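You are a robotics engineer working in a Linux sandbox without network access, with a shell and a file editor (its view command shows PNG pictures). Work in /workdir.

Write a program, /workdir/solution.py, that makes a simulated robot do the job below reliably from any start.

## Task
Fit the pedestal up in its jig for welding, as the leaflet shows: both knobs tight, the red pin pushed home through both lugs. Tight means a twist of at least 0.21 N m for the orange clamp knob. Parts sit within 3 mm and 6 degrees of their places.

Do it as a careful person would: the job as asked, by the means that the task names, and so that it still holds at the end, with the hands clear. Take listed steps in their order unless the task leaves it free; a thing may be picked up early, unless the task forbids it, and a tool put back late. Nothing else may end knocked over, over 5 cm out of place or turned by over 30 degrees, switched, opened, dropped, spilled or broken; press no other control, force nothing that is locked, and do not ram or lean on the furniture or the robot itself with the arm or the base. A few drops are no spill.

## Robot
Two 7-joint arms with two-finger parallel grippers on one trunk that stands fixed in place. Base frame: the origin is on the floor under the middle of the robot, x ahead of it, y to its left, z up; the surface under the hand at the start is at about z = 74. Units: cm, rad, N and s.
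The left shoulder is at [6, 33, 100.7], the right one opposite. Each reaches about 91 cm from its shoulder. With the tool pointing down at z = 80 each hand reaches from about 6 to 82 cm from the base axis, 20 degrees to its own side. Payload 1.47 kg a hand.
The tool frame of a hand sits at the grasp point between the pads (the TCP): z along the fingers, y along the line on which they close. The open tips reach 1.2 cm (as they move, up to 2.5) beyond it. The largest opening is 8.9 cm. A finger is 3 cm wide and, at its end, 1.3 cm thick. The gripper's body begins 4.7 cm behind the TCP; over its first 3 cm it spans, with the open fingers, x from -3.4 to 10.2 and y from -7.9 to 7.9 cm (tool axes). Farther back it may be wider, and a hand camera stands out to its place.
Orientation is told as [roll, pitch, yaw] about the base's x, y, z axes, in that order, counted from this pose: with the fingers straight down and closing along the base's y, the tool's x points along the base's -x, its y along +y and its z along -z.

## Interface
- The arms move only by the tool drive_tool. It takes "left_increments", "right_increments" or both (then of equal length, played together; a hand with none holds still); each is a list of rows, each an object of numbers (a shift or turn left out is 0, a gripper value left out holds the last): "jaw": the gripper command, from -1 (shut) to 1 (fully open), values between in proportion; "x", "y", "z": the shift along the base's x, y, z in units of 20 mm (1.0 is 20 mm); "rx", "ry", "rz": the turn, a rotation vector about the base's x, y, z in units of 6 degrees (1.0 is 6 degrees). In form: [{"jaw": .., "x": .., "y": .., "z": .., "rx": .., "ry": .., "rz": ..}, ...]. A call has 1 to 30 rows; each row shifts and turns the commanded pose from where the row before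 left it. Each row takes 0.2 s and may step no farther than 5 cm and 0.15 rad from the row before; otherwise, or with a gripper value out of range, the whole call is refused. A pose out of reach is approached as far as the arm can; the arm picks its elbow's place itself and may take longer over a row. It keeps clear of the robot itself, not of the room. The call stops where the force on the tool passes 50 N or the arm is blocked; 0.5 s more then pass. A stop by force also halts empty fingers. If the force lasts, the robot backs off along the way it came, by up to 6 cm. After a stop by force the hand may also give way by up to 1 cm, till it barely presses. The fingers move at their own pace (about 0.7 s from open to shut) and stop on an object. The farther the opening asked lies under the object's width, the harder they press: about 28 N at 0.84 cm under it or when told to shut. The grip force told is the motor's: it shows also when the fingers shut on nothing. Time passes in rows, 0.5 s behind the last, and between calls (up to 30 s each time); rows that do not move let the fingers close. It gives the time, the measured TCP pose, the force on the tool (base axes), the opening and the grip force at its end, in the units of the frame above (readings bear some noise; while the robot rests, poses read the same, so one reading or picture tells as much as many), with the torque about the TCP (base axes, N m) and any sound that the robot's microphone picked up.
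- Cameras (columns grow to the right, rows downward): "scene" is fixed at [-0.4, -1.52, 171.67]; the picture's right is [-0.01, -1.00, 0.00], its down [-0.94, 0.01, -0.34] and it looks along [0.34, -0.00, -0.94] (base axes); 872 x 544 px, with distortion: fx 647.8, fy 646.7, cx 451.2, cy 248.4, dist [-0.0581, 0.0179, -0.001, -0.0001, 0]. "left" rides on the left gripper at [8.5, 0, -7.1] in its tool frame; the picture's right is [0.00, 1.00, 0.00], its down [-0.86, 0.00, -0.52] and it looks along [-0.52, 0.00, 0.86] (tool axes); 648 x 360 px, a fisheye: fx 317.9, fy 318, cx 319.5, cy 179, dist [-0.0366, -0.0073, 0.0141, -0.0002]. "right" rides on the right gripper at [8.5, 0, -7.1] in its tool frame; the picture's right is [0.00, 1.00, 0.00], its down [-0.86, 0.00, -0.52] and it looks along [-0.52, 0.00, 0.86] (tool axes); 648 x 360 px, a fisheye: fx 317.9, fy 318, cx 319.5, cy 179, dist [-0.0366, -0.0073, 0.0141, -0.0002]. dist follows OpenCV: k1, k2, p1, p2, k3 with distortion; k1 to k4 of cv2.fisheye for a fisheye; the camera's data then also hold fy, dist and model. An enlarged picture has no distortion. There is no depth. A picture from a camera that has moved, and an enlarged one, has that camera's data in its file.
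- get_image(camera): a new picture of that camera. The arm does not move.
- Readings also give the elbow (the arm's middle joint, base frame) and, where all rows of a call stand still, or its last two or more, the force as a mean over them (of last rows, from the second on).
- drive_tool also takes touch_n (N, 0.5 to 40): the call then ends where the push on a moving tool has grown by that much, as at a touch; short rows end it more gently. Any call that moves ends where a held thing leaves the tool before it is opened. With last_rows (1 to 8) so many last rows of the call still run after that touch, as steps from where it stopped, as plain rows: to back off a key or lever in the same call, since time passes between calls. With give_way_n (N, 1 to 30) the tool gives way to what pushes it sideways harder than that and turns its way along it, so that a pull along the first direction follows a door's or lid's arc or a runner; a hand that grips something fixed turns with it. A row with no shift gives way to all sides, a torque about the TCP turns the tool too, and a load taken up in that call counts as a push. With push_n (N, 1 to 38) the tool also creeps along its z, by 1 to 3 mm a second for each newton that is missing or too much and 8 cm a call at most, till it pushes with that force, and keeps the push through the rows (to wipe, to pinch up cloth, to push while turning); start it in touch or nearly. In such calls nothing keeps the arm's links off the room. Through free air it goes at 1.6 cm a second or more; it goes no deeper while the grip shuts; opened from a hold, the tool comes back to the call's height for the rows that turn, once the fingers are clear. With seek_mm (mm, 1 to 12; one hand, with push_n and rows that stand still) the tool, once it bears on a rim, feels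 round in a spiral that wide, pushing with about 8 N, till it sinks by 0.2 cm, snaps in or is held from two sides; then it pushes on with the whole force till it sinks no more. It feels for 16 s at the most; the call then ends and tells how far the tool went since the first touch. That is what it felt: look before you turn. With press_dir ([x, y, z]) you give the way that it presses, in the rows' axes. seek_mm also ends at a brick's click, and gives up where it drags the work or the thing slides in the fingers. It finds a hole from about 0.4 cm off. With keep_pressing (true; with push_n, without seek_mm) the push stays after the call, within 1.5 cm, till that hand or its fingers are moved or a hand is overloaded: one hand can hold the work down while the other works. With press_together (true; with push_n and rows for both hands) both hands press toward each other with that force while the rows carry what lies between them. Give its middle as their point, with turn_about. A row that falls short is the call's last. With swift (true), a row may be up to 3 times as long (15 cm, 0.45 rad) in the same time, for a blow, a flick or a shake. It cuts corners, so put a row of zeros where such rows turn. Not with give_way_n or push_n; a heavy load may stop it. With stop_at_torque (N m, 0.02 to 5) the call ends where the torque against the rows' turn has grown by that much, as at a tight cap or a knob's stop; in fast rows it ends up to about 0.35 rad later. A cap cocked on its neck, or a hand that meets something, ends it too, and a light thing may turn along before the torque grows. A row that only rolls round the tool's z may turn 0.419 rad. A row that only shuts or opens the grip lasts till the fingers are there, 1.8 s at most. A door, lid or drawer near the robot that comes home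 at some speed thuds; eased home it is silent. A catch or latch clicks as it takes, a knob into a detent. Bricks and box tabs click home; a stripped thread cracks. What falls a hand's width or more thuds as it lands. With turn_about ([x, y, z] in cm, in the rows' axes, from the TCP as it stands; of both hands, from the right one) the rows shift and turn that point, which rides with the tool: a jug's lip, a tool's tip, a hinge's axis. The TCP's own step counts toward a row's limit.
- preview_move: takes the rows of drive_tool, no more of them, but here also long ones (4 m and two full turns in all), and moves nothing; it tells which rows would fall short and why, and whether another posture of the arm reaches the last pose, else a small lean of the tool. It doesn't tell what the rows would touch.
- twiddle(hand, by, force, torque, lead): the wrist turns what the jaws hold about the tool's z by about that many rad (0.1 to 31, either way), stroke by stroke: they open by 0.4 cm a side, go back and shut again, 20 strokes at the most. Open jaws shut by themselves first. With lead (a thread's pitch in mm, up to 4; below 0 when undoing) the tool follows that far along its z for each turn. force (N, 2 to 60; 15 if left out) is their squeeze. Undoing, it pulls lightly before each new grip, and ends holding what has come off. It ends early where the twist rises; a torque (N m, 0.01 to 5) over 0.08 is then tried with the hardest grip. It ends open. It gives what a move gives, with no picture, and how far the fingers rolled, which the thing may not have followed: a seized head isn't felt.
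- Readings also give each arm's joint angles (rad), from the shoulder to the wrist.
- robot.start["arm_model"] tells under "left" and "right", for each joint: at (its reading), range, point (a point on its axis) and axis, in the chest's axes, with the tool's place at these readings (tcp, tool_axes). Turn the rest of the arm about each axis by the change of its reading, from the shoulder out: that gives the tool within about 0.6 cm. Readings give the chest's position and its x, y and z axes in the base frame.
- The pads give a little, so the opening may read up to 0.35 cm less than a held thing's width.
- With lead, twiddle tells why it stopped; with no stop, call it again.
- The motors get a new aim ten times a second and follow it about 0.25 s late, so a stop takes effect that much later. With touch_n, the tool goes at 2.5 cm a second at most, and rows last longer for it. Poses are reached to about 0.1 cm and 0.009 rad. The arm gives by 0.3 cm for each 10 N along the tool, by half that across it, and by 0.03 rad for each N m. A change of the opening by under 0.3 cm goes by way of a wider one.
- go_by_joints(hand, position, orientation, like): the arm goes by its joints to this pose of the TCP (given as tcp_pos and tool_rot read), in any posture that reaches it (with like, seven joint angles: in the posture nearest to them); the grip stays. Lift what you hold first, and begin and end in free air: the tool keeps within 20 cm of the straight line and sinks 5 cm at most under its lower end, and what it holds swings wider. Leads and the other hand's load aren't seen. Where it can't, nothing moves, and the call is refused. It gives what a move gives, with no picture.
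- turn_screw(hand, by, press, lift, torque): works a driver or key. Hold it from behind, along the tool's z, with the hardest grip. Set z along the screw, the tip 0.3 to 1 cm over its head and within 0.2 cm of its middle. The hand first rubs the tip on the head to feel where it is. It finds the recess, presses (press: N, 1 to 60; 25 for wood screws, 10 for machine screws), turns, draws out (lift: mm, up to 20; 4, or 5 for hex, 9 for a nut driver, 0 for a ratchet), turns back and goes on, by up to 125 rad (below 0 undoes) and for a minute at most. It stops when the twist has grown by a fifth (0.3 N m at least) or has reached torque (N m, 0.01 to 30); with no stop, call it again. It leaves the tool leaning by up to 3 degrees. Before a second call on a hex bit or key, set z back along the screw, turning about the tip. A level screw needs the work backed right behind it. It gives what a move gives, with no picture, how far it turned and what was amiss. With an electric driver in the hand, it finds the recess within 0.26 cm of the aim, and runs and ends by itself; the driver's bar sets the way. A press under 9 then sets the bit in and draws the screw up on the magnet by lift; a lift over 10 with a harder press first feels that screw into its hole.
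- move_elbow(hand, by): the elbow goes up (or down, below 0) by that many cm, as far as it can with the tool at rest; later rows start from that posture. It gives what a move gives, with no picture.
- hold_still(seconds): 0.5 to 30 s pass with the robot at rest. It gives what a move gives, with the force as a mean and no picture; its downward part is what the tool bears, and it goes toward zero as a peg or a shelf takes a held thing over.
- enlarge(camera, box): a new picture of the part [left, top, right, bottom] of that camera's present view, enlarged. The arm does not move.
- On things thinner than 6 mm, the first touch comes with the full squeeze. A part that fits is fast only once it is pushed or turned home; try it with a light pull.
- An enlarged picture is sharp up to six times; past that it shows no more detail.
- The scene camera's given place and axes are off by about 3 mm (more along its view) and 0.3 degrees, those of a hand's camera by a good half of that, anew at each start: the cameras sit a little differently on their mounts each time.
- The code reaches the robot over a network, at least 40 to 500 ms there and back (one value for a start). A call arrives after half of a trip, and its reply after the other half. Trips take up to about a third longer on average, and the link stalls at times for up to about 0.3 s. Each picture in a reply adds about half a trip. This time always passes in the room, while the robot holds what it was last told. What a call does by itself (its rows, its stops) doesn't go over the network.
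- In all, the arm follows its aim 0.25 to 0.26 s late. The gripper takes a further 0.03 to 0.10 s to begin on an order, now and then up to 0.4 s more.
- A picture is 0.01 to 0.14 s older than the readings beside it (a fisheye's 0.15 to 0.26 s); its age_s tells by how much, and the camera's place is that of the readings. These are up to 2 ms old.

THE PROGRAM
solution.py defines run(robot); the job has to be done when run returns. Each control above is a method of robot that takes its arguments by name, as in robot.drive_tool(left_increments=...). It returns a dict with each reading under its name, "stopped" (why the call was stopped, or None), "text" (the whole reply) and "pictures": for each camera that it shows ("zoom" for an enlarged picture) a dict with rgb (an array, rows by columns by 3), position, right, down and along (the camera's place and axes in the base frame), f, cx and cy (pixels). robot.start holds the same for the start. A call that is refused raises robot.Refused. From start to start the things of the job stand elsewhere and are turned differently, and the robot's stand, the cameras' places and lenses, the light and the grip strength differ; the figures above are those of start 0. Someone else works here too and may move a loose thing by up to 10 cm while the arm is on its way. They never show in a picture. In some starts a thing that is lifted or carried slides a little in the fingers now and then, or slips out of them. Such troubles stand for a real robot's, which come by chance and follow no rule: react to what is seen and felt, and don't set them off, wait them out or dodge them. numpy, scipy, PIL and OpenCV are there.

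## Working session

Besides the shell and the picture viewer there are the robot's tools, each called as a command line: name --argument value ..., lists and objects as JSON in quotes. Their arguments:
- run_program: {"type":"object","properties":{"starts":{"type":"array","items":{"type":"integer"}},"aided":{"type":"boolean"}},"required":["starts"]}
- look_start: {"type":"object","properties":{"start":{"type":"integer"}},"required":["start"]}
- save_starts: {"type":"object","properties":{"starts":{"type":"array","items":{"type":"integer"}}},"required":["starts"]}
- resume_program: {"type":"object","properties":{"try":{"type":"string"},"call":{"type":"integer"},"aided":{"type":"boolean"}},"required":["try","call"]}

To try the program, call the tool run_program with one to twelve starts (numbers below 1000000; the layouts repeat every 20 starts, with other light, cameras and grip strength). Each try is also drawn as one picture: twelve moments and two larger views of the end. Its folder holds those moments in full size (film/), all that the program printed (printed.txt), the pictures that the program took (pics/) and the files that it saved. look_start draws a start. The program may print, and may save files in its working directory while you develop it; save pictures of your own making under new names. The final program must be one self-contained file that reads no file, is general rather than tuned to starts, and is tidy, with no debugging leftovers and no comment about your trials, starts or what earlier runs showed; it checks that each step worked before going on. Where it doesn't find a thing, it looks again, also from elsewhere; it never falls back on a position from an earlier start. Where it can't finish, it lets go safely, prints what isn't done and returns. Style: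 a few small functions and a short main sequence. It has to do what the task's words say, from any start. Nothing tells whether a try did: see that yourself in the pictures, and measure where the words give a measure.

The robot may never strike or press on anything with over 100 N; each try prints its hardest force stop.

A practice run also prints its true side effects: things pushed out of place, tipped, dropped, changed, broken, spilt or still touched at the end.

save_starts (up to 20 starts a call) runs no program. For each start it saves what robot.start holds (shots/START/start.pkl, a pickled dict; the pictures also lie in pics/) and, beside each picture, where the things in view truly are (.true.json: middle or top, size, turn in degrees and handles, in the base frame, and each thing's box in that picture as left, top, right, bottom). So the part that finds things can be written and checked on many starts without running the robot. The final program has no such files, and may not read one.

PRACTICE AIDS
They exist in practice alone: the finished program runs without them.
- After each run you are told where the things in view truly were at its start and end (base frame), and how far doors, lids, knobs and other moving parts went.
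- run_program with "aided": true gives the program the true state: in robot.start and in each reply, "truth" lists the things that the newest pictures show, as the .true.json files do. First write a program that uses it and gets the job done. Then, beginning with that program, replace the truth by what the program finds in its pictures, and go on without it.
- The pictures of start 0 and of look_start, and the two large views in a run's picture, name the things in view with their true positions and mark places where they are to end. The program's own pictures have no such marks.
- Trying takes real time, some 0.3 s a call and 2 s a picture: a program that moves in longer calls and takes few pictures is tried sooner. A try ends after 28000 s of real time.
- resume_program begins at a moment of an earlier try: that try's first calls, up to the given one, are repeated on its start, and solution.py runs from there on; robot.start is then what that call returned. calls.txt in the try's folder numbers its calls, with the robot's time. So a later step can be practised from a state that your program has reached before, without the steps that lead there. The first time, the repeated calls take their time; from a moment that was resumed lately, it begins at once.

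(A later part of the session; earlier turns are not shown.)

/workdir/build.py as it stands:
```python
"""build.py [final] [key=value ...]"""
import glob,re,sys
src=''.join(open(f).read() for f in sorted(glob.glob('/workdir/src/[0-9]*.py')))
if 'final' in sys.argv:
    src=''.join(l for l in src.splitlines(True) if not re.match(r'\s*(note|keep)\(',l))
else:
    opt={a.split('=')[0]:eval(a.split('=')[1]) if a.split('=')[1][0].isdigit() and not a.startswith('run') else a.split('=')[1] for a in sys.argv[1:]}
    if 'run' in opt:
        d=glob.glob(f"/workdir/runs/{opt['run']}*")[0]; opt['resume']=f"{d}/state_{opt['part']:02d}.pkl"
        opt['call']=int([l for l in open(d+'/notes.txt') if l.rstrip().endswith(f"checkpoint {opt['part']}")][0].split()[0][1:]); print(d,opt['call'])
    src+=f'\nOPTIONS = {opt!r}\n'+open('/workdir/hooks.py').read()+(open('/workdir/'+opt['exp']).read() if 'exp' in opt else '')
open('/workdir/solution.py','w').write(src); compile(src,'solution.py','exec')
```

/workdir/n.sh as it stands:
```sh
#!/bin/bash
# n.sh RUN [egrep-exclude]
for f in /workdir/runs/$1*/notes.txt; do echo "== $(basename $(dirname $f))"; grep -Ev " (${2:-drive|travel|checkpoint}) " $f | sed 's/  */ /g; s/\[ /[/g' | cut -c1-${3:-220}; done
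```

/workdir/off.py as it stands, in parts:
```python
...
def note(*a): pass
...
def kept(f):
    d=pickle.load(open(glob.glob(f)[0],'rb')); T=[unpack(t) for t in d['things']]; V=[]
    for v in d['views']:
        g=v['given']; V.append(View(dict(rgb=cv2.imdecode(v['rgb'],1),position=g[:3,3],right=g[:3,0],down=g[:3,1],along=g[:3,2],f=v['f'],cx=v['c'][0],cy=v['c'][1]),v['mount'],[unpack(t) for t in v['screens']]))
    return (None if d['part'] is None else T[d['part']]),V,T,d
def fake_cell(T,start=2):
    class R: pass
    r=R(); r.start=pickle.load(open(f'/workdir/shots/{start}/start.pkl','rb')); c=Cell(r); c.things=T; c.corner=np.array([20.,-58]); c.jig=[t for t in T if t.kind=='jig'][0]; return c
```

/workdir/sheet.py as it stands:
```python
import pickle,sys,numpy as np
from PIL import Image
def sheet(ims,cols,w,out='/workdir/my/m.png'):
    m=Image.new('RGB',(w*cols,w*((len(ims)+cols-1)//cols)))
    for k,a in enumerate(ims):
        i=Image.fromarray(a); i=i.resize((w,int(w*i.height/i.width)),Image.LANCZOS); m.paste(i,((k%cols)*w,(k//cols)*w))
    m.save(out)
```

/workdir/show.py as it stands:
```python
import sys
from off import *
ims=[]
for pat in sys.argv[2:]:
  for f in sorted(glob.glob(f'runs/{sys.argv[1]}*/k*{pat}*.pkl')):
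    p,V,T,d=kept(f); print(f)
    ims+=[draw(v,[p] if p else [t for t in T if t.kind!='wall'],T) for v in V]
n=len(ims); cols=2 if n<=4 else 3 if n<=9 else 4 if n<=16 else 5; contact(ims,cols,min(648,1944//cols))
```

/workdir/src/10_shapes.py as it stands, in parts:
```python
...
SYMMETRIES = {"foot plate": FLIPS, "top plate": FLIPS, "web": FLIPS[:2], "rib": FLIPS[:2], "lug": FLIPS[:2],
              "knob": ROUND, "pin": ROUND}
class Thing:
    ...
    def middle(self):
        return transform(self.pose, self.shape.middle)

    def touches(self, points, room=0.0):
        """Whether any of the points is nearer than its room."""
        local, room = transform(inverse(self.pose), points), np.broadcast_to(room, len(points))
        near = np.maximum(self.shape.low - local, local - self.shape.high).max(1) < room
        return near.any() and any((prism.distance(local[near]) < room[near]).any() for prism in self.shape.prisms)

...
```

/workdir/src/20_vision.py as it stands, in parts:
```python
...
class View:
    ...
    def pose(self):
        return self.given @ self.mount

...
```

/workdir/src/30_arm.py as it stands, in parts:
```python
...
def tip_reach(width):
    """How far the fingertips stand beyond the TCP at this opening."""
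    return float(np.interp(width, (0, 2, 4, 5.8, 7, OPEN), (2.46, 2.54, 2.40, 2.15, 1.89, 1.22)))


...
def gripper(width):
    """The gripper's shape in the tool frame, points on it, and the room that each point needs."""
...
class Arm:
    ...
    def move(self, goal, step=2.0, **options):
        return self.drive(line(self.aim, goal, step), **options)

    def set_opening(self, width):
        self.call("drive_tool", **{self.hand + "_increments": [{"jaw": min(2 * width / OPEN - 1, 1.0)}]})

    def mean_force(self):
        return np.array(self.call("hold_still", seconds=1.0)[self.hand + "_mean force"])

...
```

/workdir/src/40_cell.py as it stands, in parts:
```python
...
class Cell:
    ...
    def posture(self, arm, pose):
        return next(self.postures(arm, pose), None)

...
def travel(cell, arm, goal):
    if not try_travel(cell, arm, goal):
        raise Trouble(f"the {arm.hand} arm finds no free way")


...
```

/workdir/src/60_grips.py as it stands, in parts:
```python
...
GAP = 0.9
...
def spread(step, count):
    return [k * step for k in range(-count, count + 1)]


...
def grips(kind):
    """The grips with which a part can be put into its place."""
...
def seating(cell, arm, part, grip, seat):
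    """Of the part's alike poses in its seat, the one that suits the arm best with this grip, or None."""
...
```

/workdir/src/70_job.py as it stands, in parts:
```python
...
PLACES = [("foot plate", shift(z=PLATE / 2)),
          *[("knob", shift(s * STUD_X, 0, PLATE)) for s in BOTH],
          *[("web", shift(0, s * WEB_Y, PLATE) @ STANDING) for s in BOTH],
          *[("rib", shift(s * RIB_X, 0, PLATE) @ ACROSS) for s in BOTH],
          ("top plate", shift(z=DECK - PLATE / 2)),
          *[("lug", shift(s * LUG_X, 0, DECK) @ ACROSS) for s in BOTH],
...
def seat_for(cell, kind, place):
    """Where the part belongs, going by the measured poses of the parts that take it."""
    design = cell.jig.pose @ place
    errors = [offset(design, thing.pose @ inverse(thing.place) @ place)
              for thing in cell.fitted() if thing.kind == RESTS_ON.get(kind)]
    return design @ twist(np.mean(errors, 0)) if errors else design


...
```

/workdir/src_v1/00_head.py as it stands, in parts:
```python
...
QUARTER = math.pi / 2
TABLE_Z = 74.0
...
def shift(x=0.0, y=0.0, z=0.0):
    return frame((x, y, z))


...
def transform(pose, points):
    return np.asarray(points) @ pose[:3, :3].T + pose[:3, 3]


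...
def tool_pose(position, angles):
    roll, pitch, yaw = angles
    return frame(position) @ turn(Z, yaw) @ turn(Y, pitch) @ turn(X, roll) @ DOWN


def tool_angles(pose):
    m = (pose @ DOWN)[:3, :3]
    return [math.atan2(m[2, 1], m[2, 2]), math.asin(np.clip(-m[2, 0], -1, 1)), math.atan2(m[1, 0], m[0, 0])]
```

View /workdir/runs/027_start7/film.png

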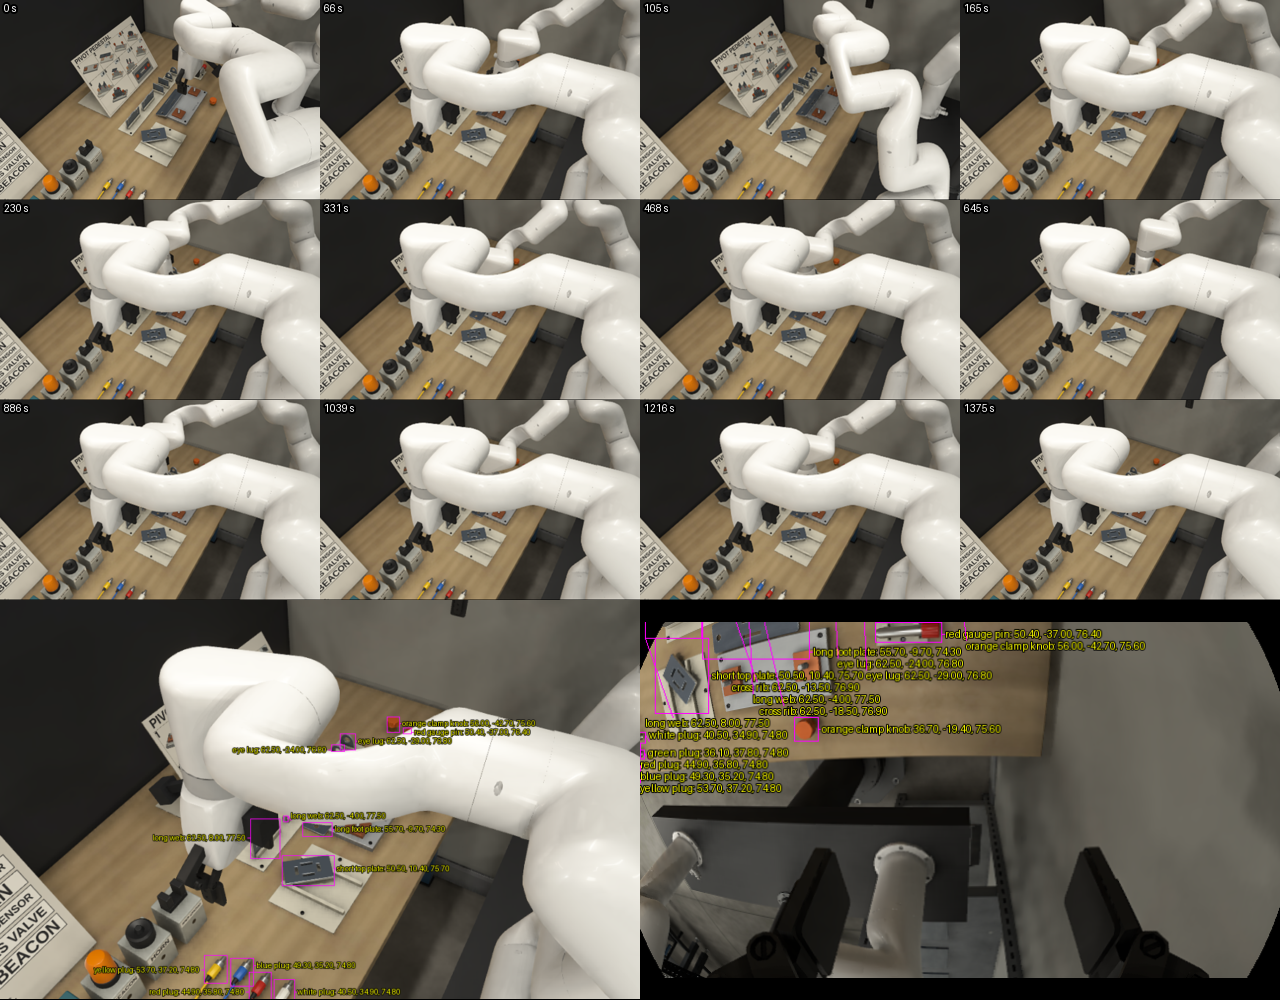

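```bash
cd /workdir && ls runs/027_start7/k*.pkl | head -8; python3 show.py 027_start7 005_loc; ./n.sh 027_start9 'drive|checkpoint|travel' 190 | grep -n -E "SETBACK|pin|pressed" | head -70
```

```text
runs/027_start7/k001_survey_.pkl
runs/027_start7/k002_leaflet_leaflet.pkl
runs/027_start7/k003_jig_jig.pkl
runs/027_start7/k004_found_.pkl
runs/027_start7/k005_loc_foot.pkl
runs/027_start7/k006_loc_foot.pkl
runs/027_start7/k007_loc_foot.pkl
runs/027_start7/k008_loc_foot.pkl
runs/027_start7/k005_loc_foot.pkl
13:#51 t105 c69 find pin 0.356 [37.453 -30.297 77.236] [-0.99 -0.065 -0.129] [0.31 0.36]
30:#80 t202 c88 SETBACK the fingers missed the foot plate
37:#99 t244 c96 SETBACK the fingers missed the foot plate
44:#119 t288 c105 SETBACK the foot plate slipped out of the fingers
49:#143 t354 c158 SETBACK there is no room to grasp the foot plate
56:#158 t396 c169 SETBACK the fingers missed the foot plate
86:#255 t714 c194 SETBACK the knob does not sit in its place
221:#630 t1452 c292 SETBACK the lug does not sit in its place
228:#670 t1516 c307 find pin 0.585 [40.394 -27.025 75.828] [-0.998 0.025 0.052] [0.58 0.58 0.35 0.29 0.27]
229:#677 t1533 c309 located pin [40.463 -26.92 76.349] 0.618
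230:#677 t1533 c309 sits pin [-8.873 -2.007 22.613 -0.052 0.001 -0.012] 23.376
231:#680 t1538 c311 over pin [40.443 -26.975 76.33 ] 0.696
235:#691 t1556 c312 in hand pin [-0.106 -0.027 -0.15 0.002 0.003 -0.007] 0.693
236:#696 t1561 c314 in hand pin [-0.027 0.001 -0.012 0.001 0. -0.01 ] 0.719
237:#700 t1567 c314 pin 6.570 [0.1 -0.1 -0.1]
238:#702 t1570 c314 pin 6.110 [0.1 -0. -0. ]
239:#704 t1573 c314 pin 5.640 [1.3 -0.2 0.1]
240:#706 t1576 c314 pin 5.180 [1.8 -0.5 0. ]
241:#708 t1580 c314 pin 4.700 [1.9 0.2 0.3]
242:#710 t1583 c314 pin 4.060 [1.9 0.1 0. ]
243:#712 t1586 c314 pin 3.600 [1.9 0.5 -0.2]
244:#714 t1589 c314 pin 3.100 [2. 0.5 0.2]
245:#716 t1592 c314 pin 2.630 [2. 0.3 0. ]
246:#718 t1596 c314 pin 2.130 [1.2 0.3 0. ]
247:#720 t1599 c314 pin 1.680 [1.7 0.4 0.1]
248:#722 t1602 c314 pin 1.170 [1.8 0.1 0.2]
249:#724 t1605 c314 pin 0.900 [2.1 0.5 1.7]
250:#731 t1612 c314 placed pin [37.054 -4.542 85.35 ] 0.428
251:#731 t1612 c314 SETBACK the pin does not show in its place
259:#758 t1660 c321 SETBACK there is no room to grasp the lug
265:#785 t1708 c328 SETBACK there is no room to grasp the lug
271:#812 t1757 c335 SETBACK there is no room to grasp the lug
277:#840 t1805 c342 located pin [37.072 -4.191 85.587] 0.437
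278:#846 t1819 c344 located pin [37.049 -4.548 85.463] 0.446
279:#846 t1819 c344 SETBACK the pin is not where it was
```

View /workdir/my/m.png

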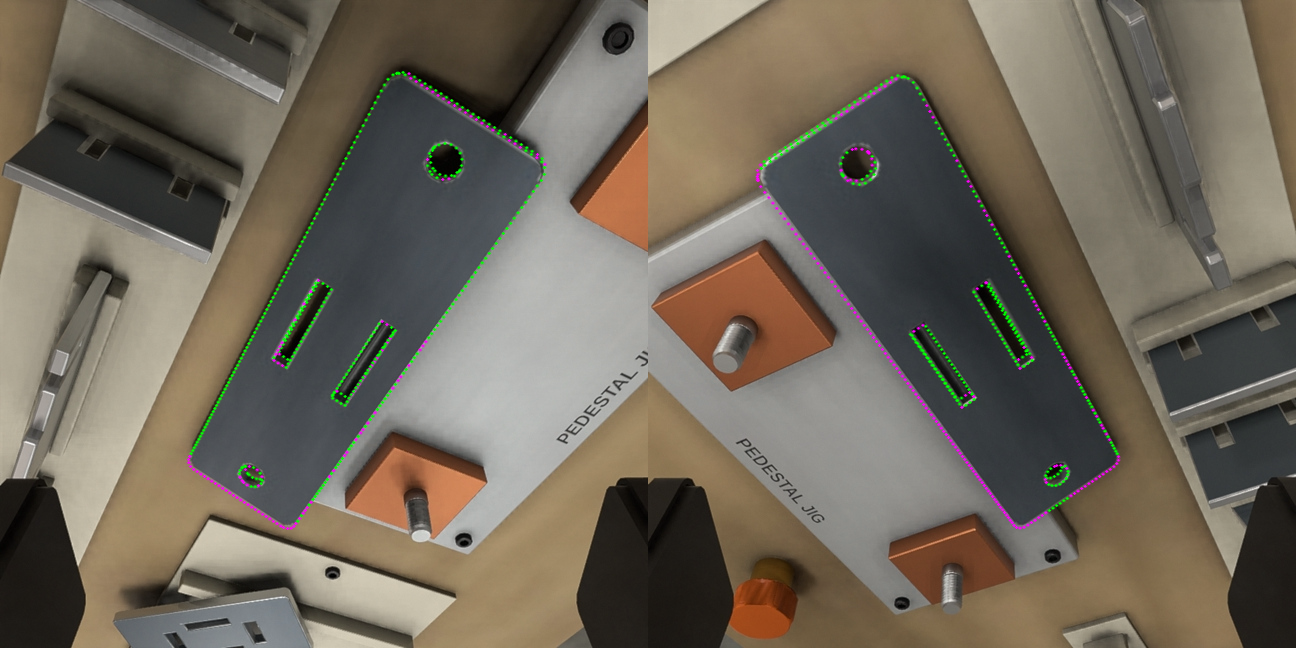

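```bash
cd /workdir && cat > t30.py <<'E'
import sys,off
from off import *
from collections import Counter
p,V,T,d=kept(sys.argv[1]); cell=fake_cell(T); print(p.middle(),p.pose[2,:3])
place=[pl for k,pl in PLACES if k==p.kind][0]; seat=seat_for(cell,p.kind,place)
C=Counter(); ok=[]
def why(tool,width):
    for back,w in [(0,width+GAP),(0,width),(1,width+GAP),(2.5,width+GAP),(5,width+GAP)]:
        _,pts,room=gripper(round(w,1)); P=transform(tool@shift(z=-back),pts)
        if (P[:,2]-room<=TABLE_Z).any(): return 'table'
        for t in T:
            if t is not p:
                if t.touches(P[room<0.5],room[room<0.5]): return t.kind+' finger'
                if t.touches(P,room): return t.kind+' body'
for grip,sym,aside in itertools.product(grips(p.kind),SYMMETRIES[p.kind],spread(0.27,1)):
    tool=p.pose@sym@grip.pose@shift(y=aside)
    if tool[2,2]<-0.7:
        w=why(tool,grip.width)
        if not w:
            po=[a.hand for a in cell.arms if all(cell.posture(a,tool@shift(z=-b)) is not None for b in (0,5))]
            w='free '+str(po)+str([a.hand for a in cell.arms if a.hand in po and seating(cell,a,p,grip,seat) is not None]); ok.append((round(grip.cost,2),w,np.array(tool_angles(tool)).round(2)))
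        C[w]+=1
print(C); print(*sorted(ok,key=lambda o:o[0])[:6],sep='\n')
E
python3 t30.py runs/027_start7/k005*; ./n.sh 027_start9 'drive|checkpoint|travel' 150 | sed -n '2,88p'
```

```text
[ 53.738 -10.004  75.331] [0.008 0.341 0.94 ]
Counter({'table': 3912, 'jig finger': 218, 'web body': 20, 'rib finger': 8})

#14 t22 c20 find jig 0.671 [36.974 -2.76 76.31 ] [0. 0. 1.] [0.67 0.32 0.33 0.18 0.33]
#18 t49 c22 leaflet 0.1906925 [69.597 -5.037 87.25 ] -85.703
#18 t49 c23 clutter [53. 40.5 74. ] [61.5 44.5 74. ]
#51 t105 c29 jig [37.126 -2.948 76.357] 0.607 [0.194 0.083 0.053 0. 0. 0.001] [0.047 0.021 -0.005 -0.005 0. 0. ]
#51 t105 c39 find rack 0.588 [52.473 1.955 74.85 ] [-0. -0. 1.] [0.59 0.49 0.49 0.44 0.35]
#51 t105 c41 rack [3.119 0.499]
#51 t105 c47 find tray 0.573 [36.518 21.548 74.7 ] [-0. -0. 1.] [0.57 0. 0.33 0.22 0.28]
#51 t105 c55 find foot plate 0.776 [27.517 20.036 75.606] [0.006 -0.377 0.926] [0.78 0.78 0.33 0. 0. ]
#51 t105 c62 find top plate 0.842 [38.992 29.539 74.81 ] [-0.061 0.013 0.998] [0.84 0.2 0. 0.16 0. ]
#51 t105 c65 find knob 0.737 [25.1 -2.854 75.639] [0.032 0.013 0.999] [0.74 0.69 0.14]
#51 t105 c67 find knob 0.692 [44.075 0.749 75.689] [0.011 0.019 1. ] [0.69 0. 0.14]
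#51 t105 c69 find pin 0.356 [37.453 -30.297 77.236] [-0.99 -0.065 -0.129] [0.31 0.36]
#53 t138 c70 no route right [31.606 23.828 90.826]
#53 t138 c70 no route right [32.417 22.698 90.826]
#53 t138 c70 no route right [30.541 24.722 90.826]
#53 t138 c70 no route right [32.923 21.403 90.826]
#56 t143 c71 no route right [22.044 21.111 90.826]
#56 t143 c71 no route right [22.481 22.432 90.826]
#56 t143 c71 no route right [21.949 19.724 90.826]
#56 t143 c71 no route right [23.23 23.603 90.826]
#59 t148 c72 located foot plate [27.354 20.122 75.341] 0.804
#59 t148 c72 sits foot plate [23.071 9.772 -1.316 -0.376 -0.051 0.271] -1.316
#63 t165 c77 dragged [-4. 0. 0.] [23.56 20.2 77.03] [3.1 -0.1 5.5]
#72 t182 c84 located foot plate [25.14 20.393 74.299] 0.724
#76 t193 c88 over foot plate [25.147 20.435 74.302] 0.768
#77 t197 c88 grasp right 1.000 [0. -0. 1.693]
#79 t201 c88 down [0.058 0.003 -0.058 0.004 0.002 -0. ] None
#80 t202 c88 shut 4.990 [-0.124 -0.16 -0.638 0. -0.003 0.002]
#80 t202 c88 SETBACK the fingers missed the foot plate
#92 t227 c92 located foot plate [25.129 20.591 74.307] 0.727
#92 t227 c92 sits foot plate [23.539 11.997 -2.35 -0. -0. 0.125] -2.350
#95 t234 c95 over foot plate [25.144 20.467 74.296] 0.773
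#96 t238 c96 grasp right 0.700 [0. 0. 1.695]
#98 t243 c96 down [0.023 0.026 -0.094 0. 0.002 -0.003] stopped in row 11 (right hand): the force on the tool changed by as much as was asked; the comm
#99 t244 c96 shut 4.890 [-0.137 0.016 -0.644 0.002 -0.002 -0.005]
#99 t244 c96 SETBACK the fingers missed the foot plate
#111 t270 c99 located foot plate [25.22 20.734 74.296] 0.708
#111 t270 c99 sits foot plate [23.682 11.906 -2.362 -0. -0. 0.124] -2.362
#114 t277 c104 over foot plate [25.223 20.605 74.301] 0.731
#115 t281 c104 grasp right 1.000 [0. -0. 1.696]
#117 t285 c104 down [-0.009 0.035 -0.079 0.002 0.002 0.003] None
#118 t286 c104 shut 5.780 [0.011 -0.124 -0.299 0.01 -0.002 0.001]
#119 t288 c105 SETBACK the foot plate slipped out of the fingers
#136 t316 c127 find foot plate 0 [13.871 31.272 75.62 ] [0.001 -0.552 0.834] [0 0 0 0 0]
#136 t316 c146 find foot plate 0.672 [25.306 20.608 74.275] [0.002 0.011 1. ] [0.67 0.67 0.67 0.44 0.67]
#143 t354 c151 located foot plate [25.376 20.685 74.293] 0.734
#143 t354 c151 sits foot plate [23.633 11.75 -2.364 -0. -0. 0.108] -2.364
#143 t354 c158 SETBACK there is no room to grasp the foot plate
#150 t374 c163 located foot plate [25.297 20.711 74.303] 0.624
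#150 t374 c163 sits foot plate [23.659 11.829 -2.354 -0. -0. 0.11 ] -2.354
#154 t386 c168 over foot plate [25.311 20.704 74.291] 0.623
#155 t391 c169 grasp right 1.300 [-0. 0. 1.684]
#157 t394 c169 down [0.008 -0.034 -0.109 -0. -0. -0. ] None
#158 t396 c169 shut 4.860 [-0.094 -0.016 -0.639 0.002 -0. -0. ]
#158 t396 c169 SETBACK the fingers missed the foot plate
#170 t422 c172 located foot plate [25.411 20.802 74.29 ] 0.708
#170 t422 c172 sits foot plate [23.75 11.715 -2.367 -0. -0. 0.101] -2.367
#174 t436 c175 dragged [-2.121 -2.121 0. ] [23.49 19.14 77.02] [1.6 1.7 8. ]
#182 t452 c177 located foot plate [23.794 19.356 74.308] 0.737
#185 t458 c180 over foot plate [23.796 19.333 74.308] 0.721
#186 t461 c181 grasp right 0.400 [0. -0. 1.658]
#188 t465 c181 down [-0.087 -0.011 -0.042 0.003 0.002 0.003] None
#189 t466 c181 shut 5.810 [-0.053 -0.049 -0.032 -0.005 -0. 0.003]
#196 t480 c182 in hand foot plate [-0.003 -0.012 -0.069 -0.014 0.014 -0.002] 0.683
#201 t484 c183 in hand foot plate [-0.035 0.019 0.023 -0.001 -0.002 0.001] 0.701
#204 t489 c183 lowered [-0.098 -0.06 0.024] None [-2.1 -1.1 -2.1] [-0.31 0.2 -0.08]
#211 t496 c184 placed foot plate [37.052 -2.95 76.732] 0.761
#211 t496 c184 sits foot plate [-0.002 0.073 0.074 0.011 -0.005 0.003] 0.074
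#219 t510 c187 located knob [44.034 0.74 75.607] 0.618
#219 t510 c187 sits knob [11.688 -6.908 -2.951 -0. -0. -0.118] -2.951
#222 t514 c190 over knob [44.064 0.725 75.597] 0.754
#223 t518 c190 grasp right 0.500 [-0. 0. -0.337]
#225 t522 c190 down [0.143 -0.055 0.097 -0.004 -0. 0.001] None
#226 t523 c190 shut 3.050 [0.109 -0.033 0.077 -0.004 -0. 0.001]
#233 t535 c191 in hand knob [-0.267 -0.009 -0.006 0.019 0.03 -0. ] 0.663
#238 t539 c192 in hand knob [-0.02 -0.006 0.005 -0.014 -0. 0.001] 0.664
#241 t543 c192 lowered [-0.016 0.054 0.986] None [-1.8 -0.1 4.2] [-0.06 0.02 0. ]
#245 t546 c193 in hand knob [0.071 0.001 -0.164 0.031 0.037 -0.001] 0.712
#245 t546 c193 sits knob [0.017 0.078 0. -0.045 0.011 -0.003] 0.822
#246 t610 c193 twiddle None 18.326 [37.05 -10.97 81.45]
#247 t672 c193 twiddle None 15.708 [36.95 -11.02 80.99]
#248 t706 c193 twiddle the twist at the wrist rose to the torque asked for 3.910 [37. -11. 80.9]
#255 t714 c194 placed knob [36.988 -10.807 78.762] 0.623
#255 t714 c194 sits knob [0.184 0.14 0.205 0.002 -0.026 0.001] 0.205
#255 t714 c194 SETBACK the knob does not sit in its place
#268 t736 c196 inspected foot plate 0.655
#268 t736 c196 sits foot plate [0.036 0.05 0.07 0.003 0.006 -0.003] 0.070
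```

```bash
cd /workdir && ./n.sh 027_start9 'checkpoint' 130 | grep -E "^#(7[7-9]|80|9[6-9]|11[5-9]|15[5-8]|18[6-9]) " | grep -v -E "SETBACK|grasp|down|shut"; ls runs/027_start9/k0[01]*; python3 show.py 027_start9 007_pick; ls *.py | tr '\n' ' '
```

```text
#77 t197 c88 drive right [-0.008 -0.003 -0.012 0. 0.001 -0.002] None 
#77 t197 c88 travel right [24.636 22.388 81.252] [1.246 0.56 0. 1.73 -0.002 0.852 2.695] 81.300
#79 t201 c88 drive right [0.037 0.002 -0.038 0.003 0.001 -0. ] None 
#96 t238 c96 drive right [0.008 0.022 -0.022 0. 0.001 -0.002] None 
#96 t238 c96 travel right [24.752 21.426 81.246] [1.251 0.534 -0.014 1.775 0.01 0.834 2.677] 81.200
#98 t243 c96 drive right [0.023 0.025 0. 0. 0.001 -0.002] stopped in row 11 (right hand): the force on the tool changed by as much
#115 t281 c104 drive right [-0.013 -0.024 0.033 -0. 0.001 0.002] None 
#115 t281 c104 travel right [24.706 22.556 81.251] [1.269 0.567 -0.028 1.721 0.019 0.855 2.683] 81.300
#117 t285 c104 drive right [-0.006 0.023 -0.051 0.001 0.001 0.002] None 
#119 t288 c105 drive right [0.147 0.092 0. 0.002 0.001 0.001] stopped in row 3 (right hand): the held thing left the tool; the com
#155 t391 c169 drive right [0.012 -0.021 0.027 -0.001 -0.001 0.003] None 
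#155 t391 c169 travel right [24.705 23.654 81.241] [1.23 0.599 0.024 1.67 -0.016 0.873 2.723] 81.200
#157 t394 c169 drive right [0.005 -0.022 -0.071 -0. -0. -0. ] None 
#186 t461 c181 drive right [-0.021 0.035 0.025 0.003 0.001 -0.004] None 
#186 t461 c181 travel right [23.796 19.333 81.258] [1.255 0.468 -0.012 1.883 0.003 0.791 2.723] 81.300
#188 t465 c181 drive right [-0.056 -0.007 -0.027 0.002 0.001 0.002] None 
runs/027_start9/k001_survey_.pkl
runs/027_start9/k002_leaflet_leaflet.pkl
runs/027_start9/k003_jig_jig.pkl
runs/027_start9/k004_found_.pkl
runs/027_start9/k005_loc_foot.pkl
runs/027_start9/k006_loc_foot.pkl
runs/027_start9/k007_pick_foot.pkl
runs/027_start9/k008_loc_foot.pkl
runs/027_start9/k009_pick_foot.pkl
runs/027_start9/k010_loc_foot.pkl
runs/027_start9/k011_pick_foot.pkl
runs/027_start9/k012_search_.pkl
runs/027_start9/k013_loc_foot.pkl
runs/027_start9/k014_loc_foot.pkl
runs/027_start9/k015_pick_foot.pkl
runs/027_start9/k016_loc_foot.pkl
runs/027_start9/k017_loc_foot.pkl
runs/027_start9/k018_pick_foot.pkl
runs/027_start9/k019_held_foot.pkl
runs/027_start9/k007_pick_foot.pkl
build.py dev.py e_data.py e_drop.py e_go.py e_max.py e_pin.py e_survey.py ed.py exp1.py geo.py hooks.py kin.py mont.py off.py rect.py sheet.py show.py solution.py t1.py t10.py t11.py t12.py t13.py t14.py t15.py t16.py t17.py t18.py t19.py t2.py t20.py t21.py t22.py t23.py t24.py t25.py t3.py t30.py t4.py t5.py t6.py t7.py t8.py t9.py 
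```

View /workdir/my/m.png

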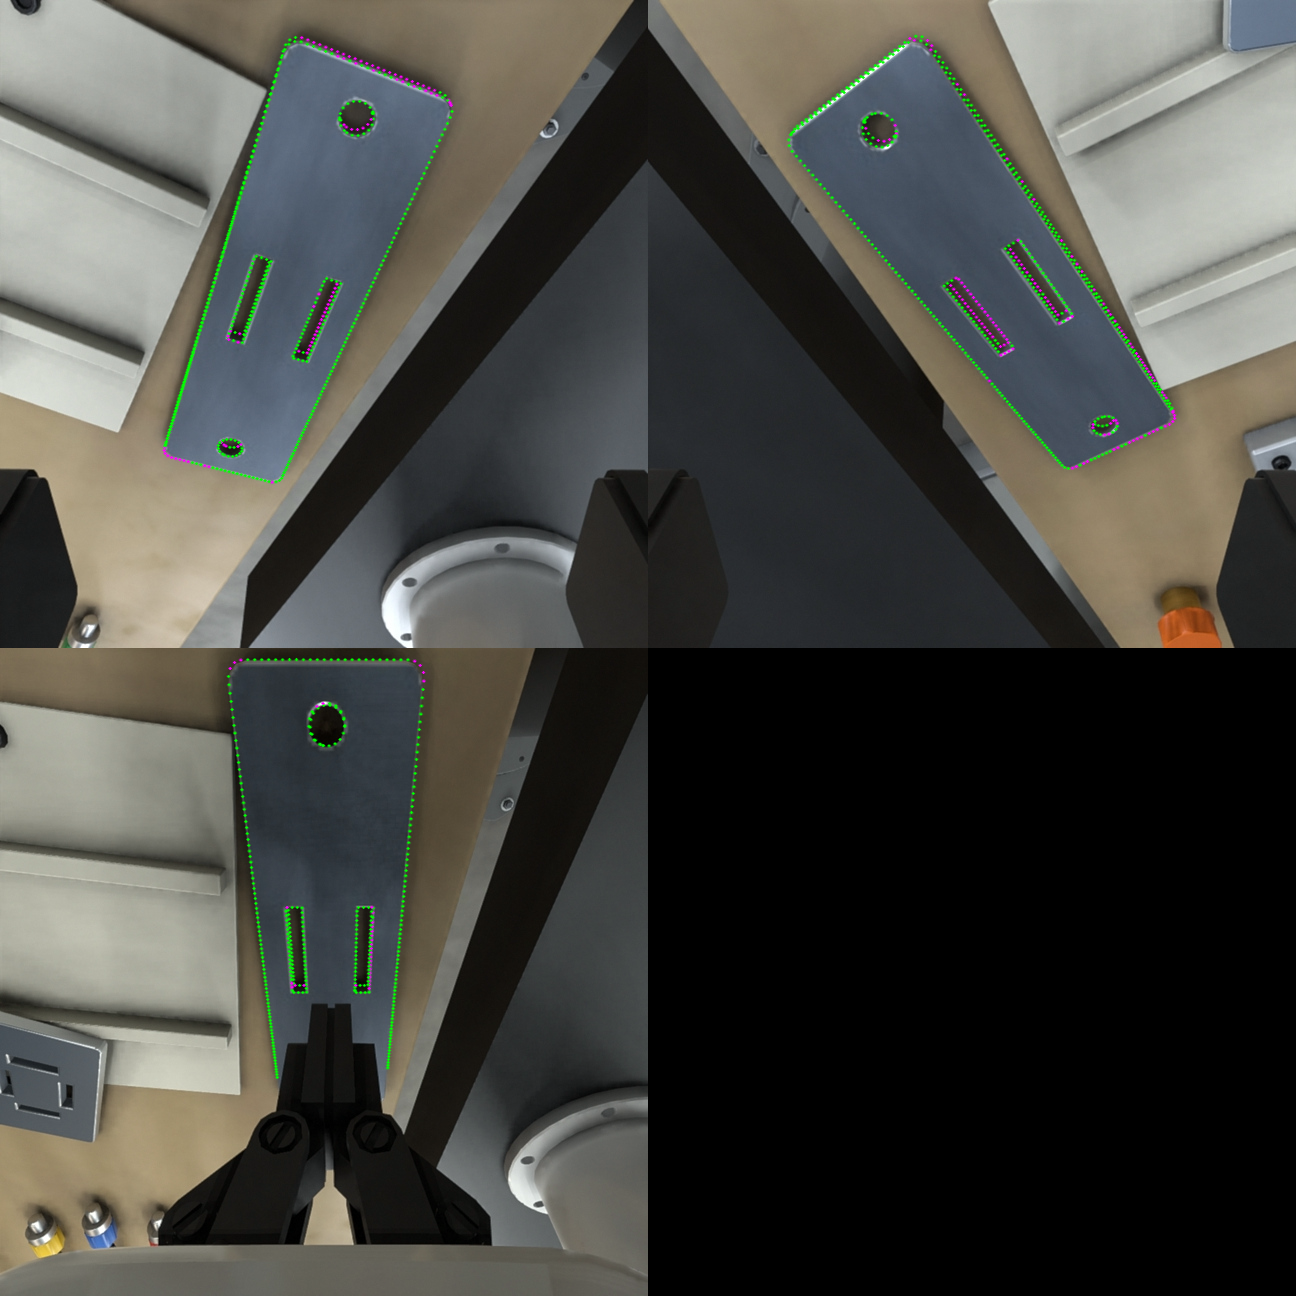

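```bash
cd /workdir && ./n.sh 027_start9 'drive|checkpoint|travel|pin' 150 | awk '{n=substr($1,2)+0; if (n>=560) print}' | grep -v "no route" | head -64; ls runs/027_start9/k*.pkl | tail -22 | xargs -n1 basename | tr '\n' ' '
```

```text
#560 t1355 c279 over lug [52.541 -13.964 76.783] 0.849
#561 t1358 c279 grasp right 0.000 [-0. 0. 0.027]
#563 t1362 c279 down [-0.009 0.024 0.004 0. -0.002 0.001] None
#564 t1363 c279 shut 0.610 [-0.019 -0.007 0.004 -0. 0.002 0.002]
#571 t1377 c281 in hand lug [-0.054 0.15 -0.058 -0.02 -0.003 0.005] 0.814
#576 t1382 c282 in hand lug [-0.065 0.022 -0.071 0.008 -0.004 -0.001] 0.891
#579 t1386 c282 lowered [0.039 0.079 0.112] None [-0.8 0.2 2.8] [-0.01 -0.03 -0.03]
#583 t1389 c283 in hand lug [0.021 0.011 0.016 0.012 -0.001 0.007] 0.892
#583 t1389 c283 sits lug [-0.06 0.124 0.062 -0.014 -0.002 -0.01 ] 0.123
#590 t1397 c284 placed lug [36.971 -5.201 84.606] 0.871
#590 t1397 c284 sits lug [0.07 0.105 0.069 -0.009 0.003 -0.018] 0.104
#597 t1408 c286 located lug [52.55 -18.878 76.769] 0.806
#597 t1408 c286 sits lug [-15.447 -7.826 -18.193 -0.009 0.026 -0.002] -7.691
#600 t1412 c288 over lug [52.548 -18.875 76.767] 0.836
#601 t1416 c288 grasp right 0.000 [-0. -0. -3.122]
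#603 t1420 c288 down [-0.048 -0.036 0.049 -0.001 0.003 0.004] None
#604 t1421 c288 shut 0.600 [-0.029 0.054 0.049 -0.005 0.004 0.007]
#610 t1427 c289 in hand lug [-0.1 0.122 -0.06 -0.028 0.006 0.037] 0.717
#615 t1433 c290 in hand lug [-0.108 0.081 -0.029 0.013 -0.017 -0.032] 0.899
#618 t1437 c290 lowered [0.092 0.03 0.717] stopped in row 4 (right hand): [0.1 0.5 1.4] [-0.02 0. 0. ]
#619 t1441 c290 sought [-0.236 0.102 0.168] , 0.796] | right_elbow: [11.27, -28.2, 129.79] | right joints allow a turn about the tool's z of: [2.269, 
#623 t1444 c291 in hand lug [0.078 0.002 0.005 0.009 0.007 0.019] 0.880
#623 t1444 c291 sits lug [0.158 0.171 0.127 -0.013 0.008 -0.021] 0.170
#630 t1452 c292 placed lug [36.83 -0.506 84.632] 0.880
#630 t1452 c292 sits lug [0.202 0.174 0.173 -0.014 0.008 -0.013] 0.173
#630 t1452 c292 SETBACK the lug does not sit in its place
#643 t1474 c294 inspected lug 0.658
#643 t1474 c294 sits lug [-0.084 -0.011 0.059 -0.009 0.043 -0.013] -0.012
#651 t1487 c296 located lug [37.156 -0.154 85.014] 0.509
#657 t1497 c299 located lug [37.035 -0.536 84.473] 0.700
#657 t1497 c299 sits lug [0.017 0.015 0.134 -0.009 0.054 -0.002] 0.013
#657 t1497 c299 sits lug [0.017 0.015 0.134 -0.009 0.054 -0.002] 0.013
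#681 t1540 c311 grasp right 0.000 [-0.054 -0.006 -1.571]
#683 t1544 c311 down [0.003 0.029 0.024 -0. 0.003 -0. ] None
#684 t1546 c311 shut 2.300 [0.003 0.019 0.024 -0. 0.003 -0. ]
#744 t1636 c316 inspected lug 0.665
#744 t1636 c316 sits lug [-0.093 0.035 -0.037 -0.128 0.051 -0.006] 0.035
#744 t1636 c317 inspected lug 0.668
#744 t1636 c317 sits lug [-0.01 0.062 0.039 -0.009 0.051 0.003] 0.062
#752 t1650 c320 located lug [37.188 -5.223 84.53 ] 0.540
#758 t1660 c321 located lug [37.14 -5.483 84.539] 0.739
#758 t1660 c321 sits lug [-0.066 0.057 0.051 -0.154 0.037 -0.003] 0.057
#758 t1660 c321 SETBACK there is no room to grasp the lug
#771 t1684 c324 inspected lug 0.650
#771 t1684 c324 sits lug [-0.013 0.05 0.062 -0.011 0.053 0.001] 0.049
#779 t1698 c326 located lug [37.166 -5.224 84.543] 0.541
#785 t1708 c328 located lug [37.125 -5.461 84.522] 0.754
#785 t1708 c328 sits lug [-0.049 0.041 0.079 -0.158 0.033 -0.001] 0.040
#785 t1708 c328 SETBACK there is no room to grasp the lug
#798 t1733 c331 inspected lug 0.650
#798 t1733 c331 sits lug [-0.001 0.073 0.035 -0.007 0.05 0.005] 0.073
#806 t1746 c333 located lug [37.188 -5.204 84.528] 0.536
#812 t1757 c335 located lug [37.146 -5.476 84.532] 0.742
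#812 t1757 c335 sits lug [-0.064 0.05 0.057 -0.154 0.051 0.001] 0.050
#812 t1757 c335 SETBACK there is no room to grasp the lug
#825 t1782 c338 inspected lug 0.696
#825 t1782 c338 sits lug [-0.005 0.046 0.042 -0.007 0.041 0.003] 0.046
#833 t1795 c340 located lug [37.182 -5.187 84.537] 0.551
#833 t1795 c340 sits lug [-0.113 0.036 0.082 -0.009 -0.011 -0.002] 0.035
#833 t1795 c340 sits lug [-0.113 0.036 0.082 -0.009 -0.011 -0.002] 0.035
#848 t1824 c344 END
k081_inspect_.pkl k082_loc_lug.pkl k083_loc_lug.pkl k084_survey_.pkl k085_loc_pin.pkl k086_pick_pin.pkl k087_held_pin.pkl k088_held_pin.pkl k089_placed_pin.pkl k090_inspect_.pkl k091_loc_lug.pkl k092_loc_lug.pkl k093_inspect_.pkl k094_loc_lug.pkl k095_loc_lug.pkl k096_inspect_.pkl k097_loc_lug.pkl k098_loc_lug.pkl k099_inspect_.pkl k100_loc_lug.pkl k101_loc_pin.pkl k102_loc_pin.pkl 
```

```bash
cd /workdir && python3 show.py 027_start9 088_held 089_placed; ./n.sh 027_start9 'xx' 170 | grep -E "^#(72[0-9]|73[01]) "; grep -E "^ *(72[3-9]|73[01])\b" runs/027_start9/calls.txt | cut -c1-200
```

```text
runs/027_start9/k088_held_pin.pkl
runs/027_start9/k089_placed_pin.pkl
#720 t1599 c314 pin 1.680 [1.7 0.4 0.1]
#721 t1601 c314 drive right [-0.018 0.003 0.002 0. -0.001 0. ] None 
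#722 t1602 c314 pin 1.170 [1.8 0.1 0.2]
#723 t1603 c314 drive right [-0.012 0.01 0.001 0. -0.001 0.001] None 
#724 t1605 c314 pin 0.900 [2.1 0.5 1.7]
#726 t1609 c314 drive right [-0.023 0.04 0.085 -0.001 0.001 0.001] None 
#731 t1612 c314 placed pin [37.054 -4.542 85.35 ] 0.428
#731 t1612 c314 SETBACK the pin does not show in its place
723 1603.4 s drive_tool
724 1605.0 s hold_still
725 1606.0 s drive_tool
726 1608.6 s drive_tool
727 1610.0 s drive_tool
728 1611.2 s hold_still
729 1611.3 s enlarge
730 1612.5 s hold_still
731 1612.6 s enlarge
```

View /workdir/my/m.png

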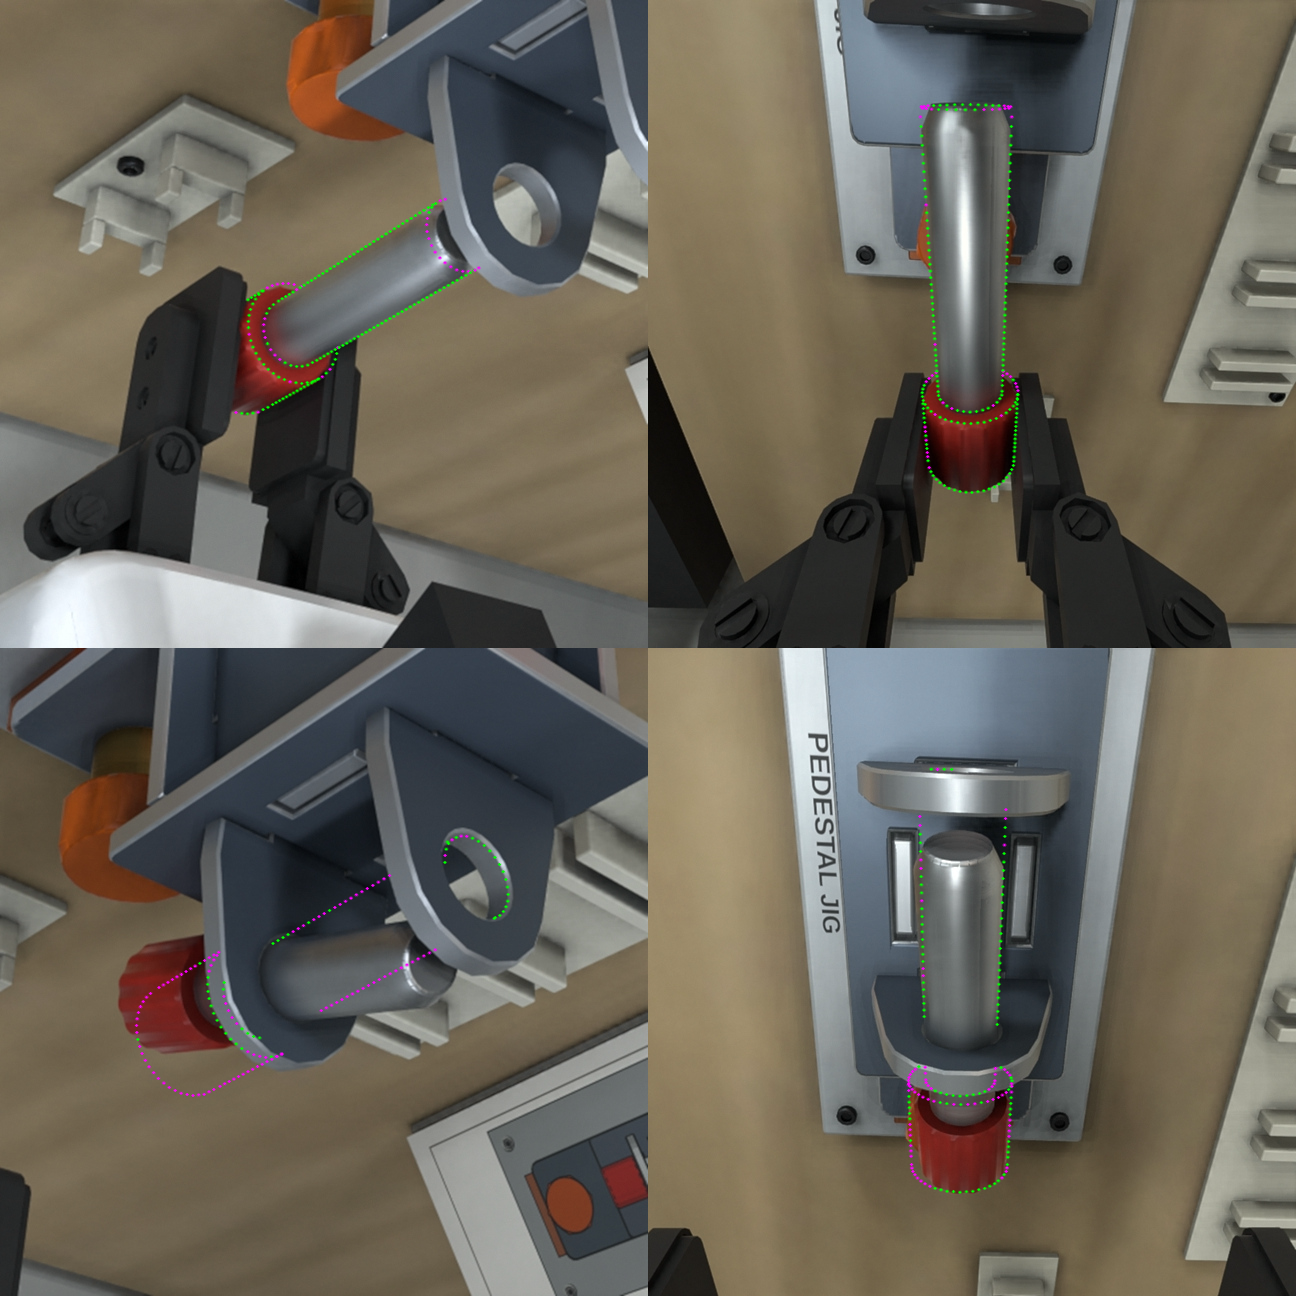

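```bash
cd /workdir && cat > e_tip.py <<'E'

def assemble(cell):
    arm = cell.arms[0]
    edge = 37.0 - 5.43
    arm.set_opening(6.7)
    for d in (0.2, 0.5, 0.7, 0.85, 1.0, 1.15, 1.3, 1.45):
        top = tool_pose((edge - d - arm.width / 2, 4.0, 76.0 + tip_reach(6.7)), (0, 0, QUARTER))
        if d == 0.2: travel(cell, arm, shift(z=3) @ top)
        arm.move(top, 0.7)
        f0 = arm.mean_force()
        out = []
        for k in range(1, 14):
            arm.move(shift(z=-0.15 * k) @ top, 0.5)
            f = arm.mean_force() - f0
            if np.linalg.norm(f) > 1.0 or k == 13:
                out.append((round(75.33 - (arm.pose[2, 3] - tip_reach(6.7)), 2), f.round(1).tolist()))
            if np.linalg.norm(f) > 4: break
        note("tip", round(edge - arm.pose[0, 3] - arm.width / 2, 2), arm.width, str(out))
        arm.move(top, 0.7)
E
python3 build.py run=027_start9 part=0 exp=e_tip.py
```

```text
/workdir/runs/027_start9 51
```

resume_program --try "027_start9" --call 51

```text
start 9: the program ran to its end; ended at 312 s after 167 calls; force stops 0; side effects: none; picture: runs/028_start9/film.png
truly, at the start (base frame, cm): long foot plate middle [27.3, 20.1, 75.3], turned -74.0 degrees; short top plate middle [39.0, 29.6, 75.1], turned -108.0 degrees; long web middle [52.5, 18.0, 77.5], turned -90.0 degrees; cross rib middle [52.5, -3.5, 76.9], turned -90.0 degrees; eye lug middle [52.5, -14.0, 76.8], turned -90.0 degrees; long web middle [52.5, 6.0, 77.5], turned -90.0 degrees; cross rib middle [52.5, -8.5, 76.9], turned -90.0 degrees; eye lug middle [52.5, -19.0, 76.8], turned -90.0 degrees; red gauge pin middle [40.4, -27.0, 76.4], turned 0.0 degrees; orange clamp knob middle [25.0, -2.9, 75.6], turned 145.0 degrees; orange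 clamp knob middle [44.0, 0.7, 75.6], turned 173.0 degrees; pedestal leaflet middle [69.2, -4.7, 87.3], turned -87.0 degrees; blue plug middle [39.3, 45.2, 74.8], turned 0.0 degrees; red plug middle [34.9, 45.8, 74.8], turned 0.0 degrees; yellow plug middle [43.7, 47.2, 74.8], turned 0.0 degrees; white plug middle [30.5, 44.9, 74.8], turned 0.0 degrees
truly, at the end (base frame, cm): long foot plate middle [27.3, 20.1, 75.3], turned -74.0 degrees; short top plate middle [39.0, 29.6, 75.1], turned -108.0 degrees; long web middle [52.5, 18.0, 77.5], turned -90.0 degrees; cross rib middle [52.5, -3.5, 76.9], turned -90.0 degrees; eye lug middle [52.5, -14.0, 76.8], turned -90.0 degrees; long web middle [52.5, 6.0, 77.5], turned -90.0 degrees; cross rib middle [52.5, -8.5, 76.9], turned -90.0 degrees; eye lug middle [52.5, -19.0, 76.8], turned -90.0 degrees; red gauge pin middle [40.4, -27.0, 76.4], turned 0.0 degrees; orange clamp knob middle [25.0, -2.9, 75.6], turned 145.0 degrees; orange clamp knob middle [44.0, 0.7, 75.6], turned 173.0 degrees; blue plug middle [39.3, 45.2, 74.8], turned 0.0 degrees; yellow plug middle [43.7, 47.2, 74.8], turned 0.0 degrees; red plug middle [34.9, 45.8, 74.8], turned 0.0 degrees; white plug middle [30.5, 44.9, 74.8], turned 0.0 degrees; green plug middle [26.1, 47.8, 74.8], turned 0.0 degrees
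```

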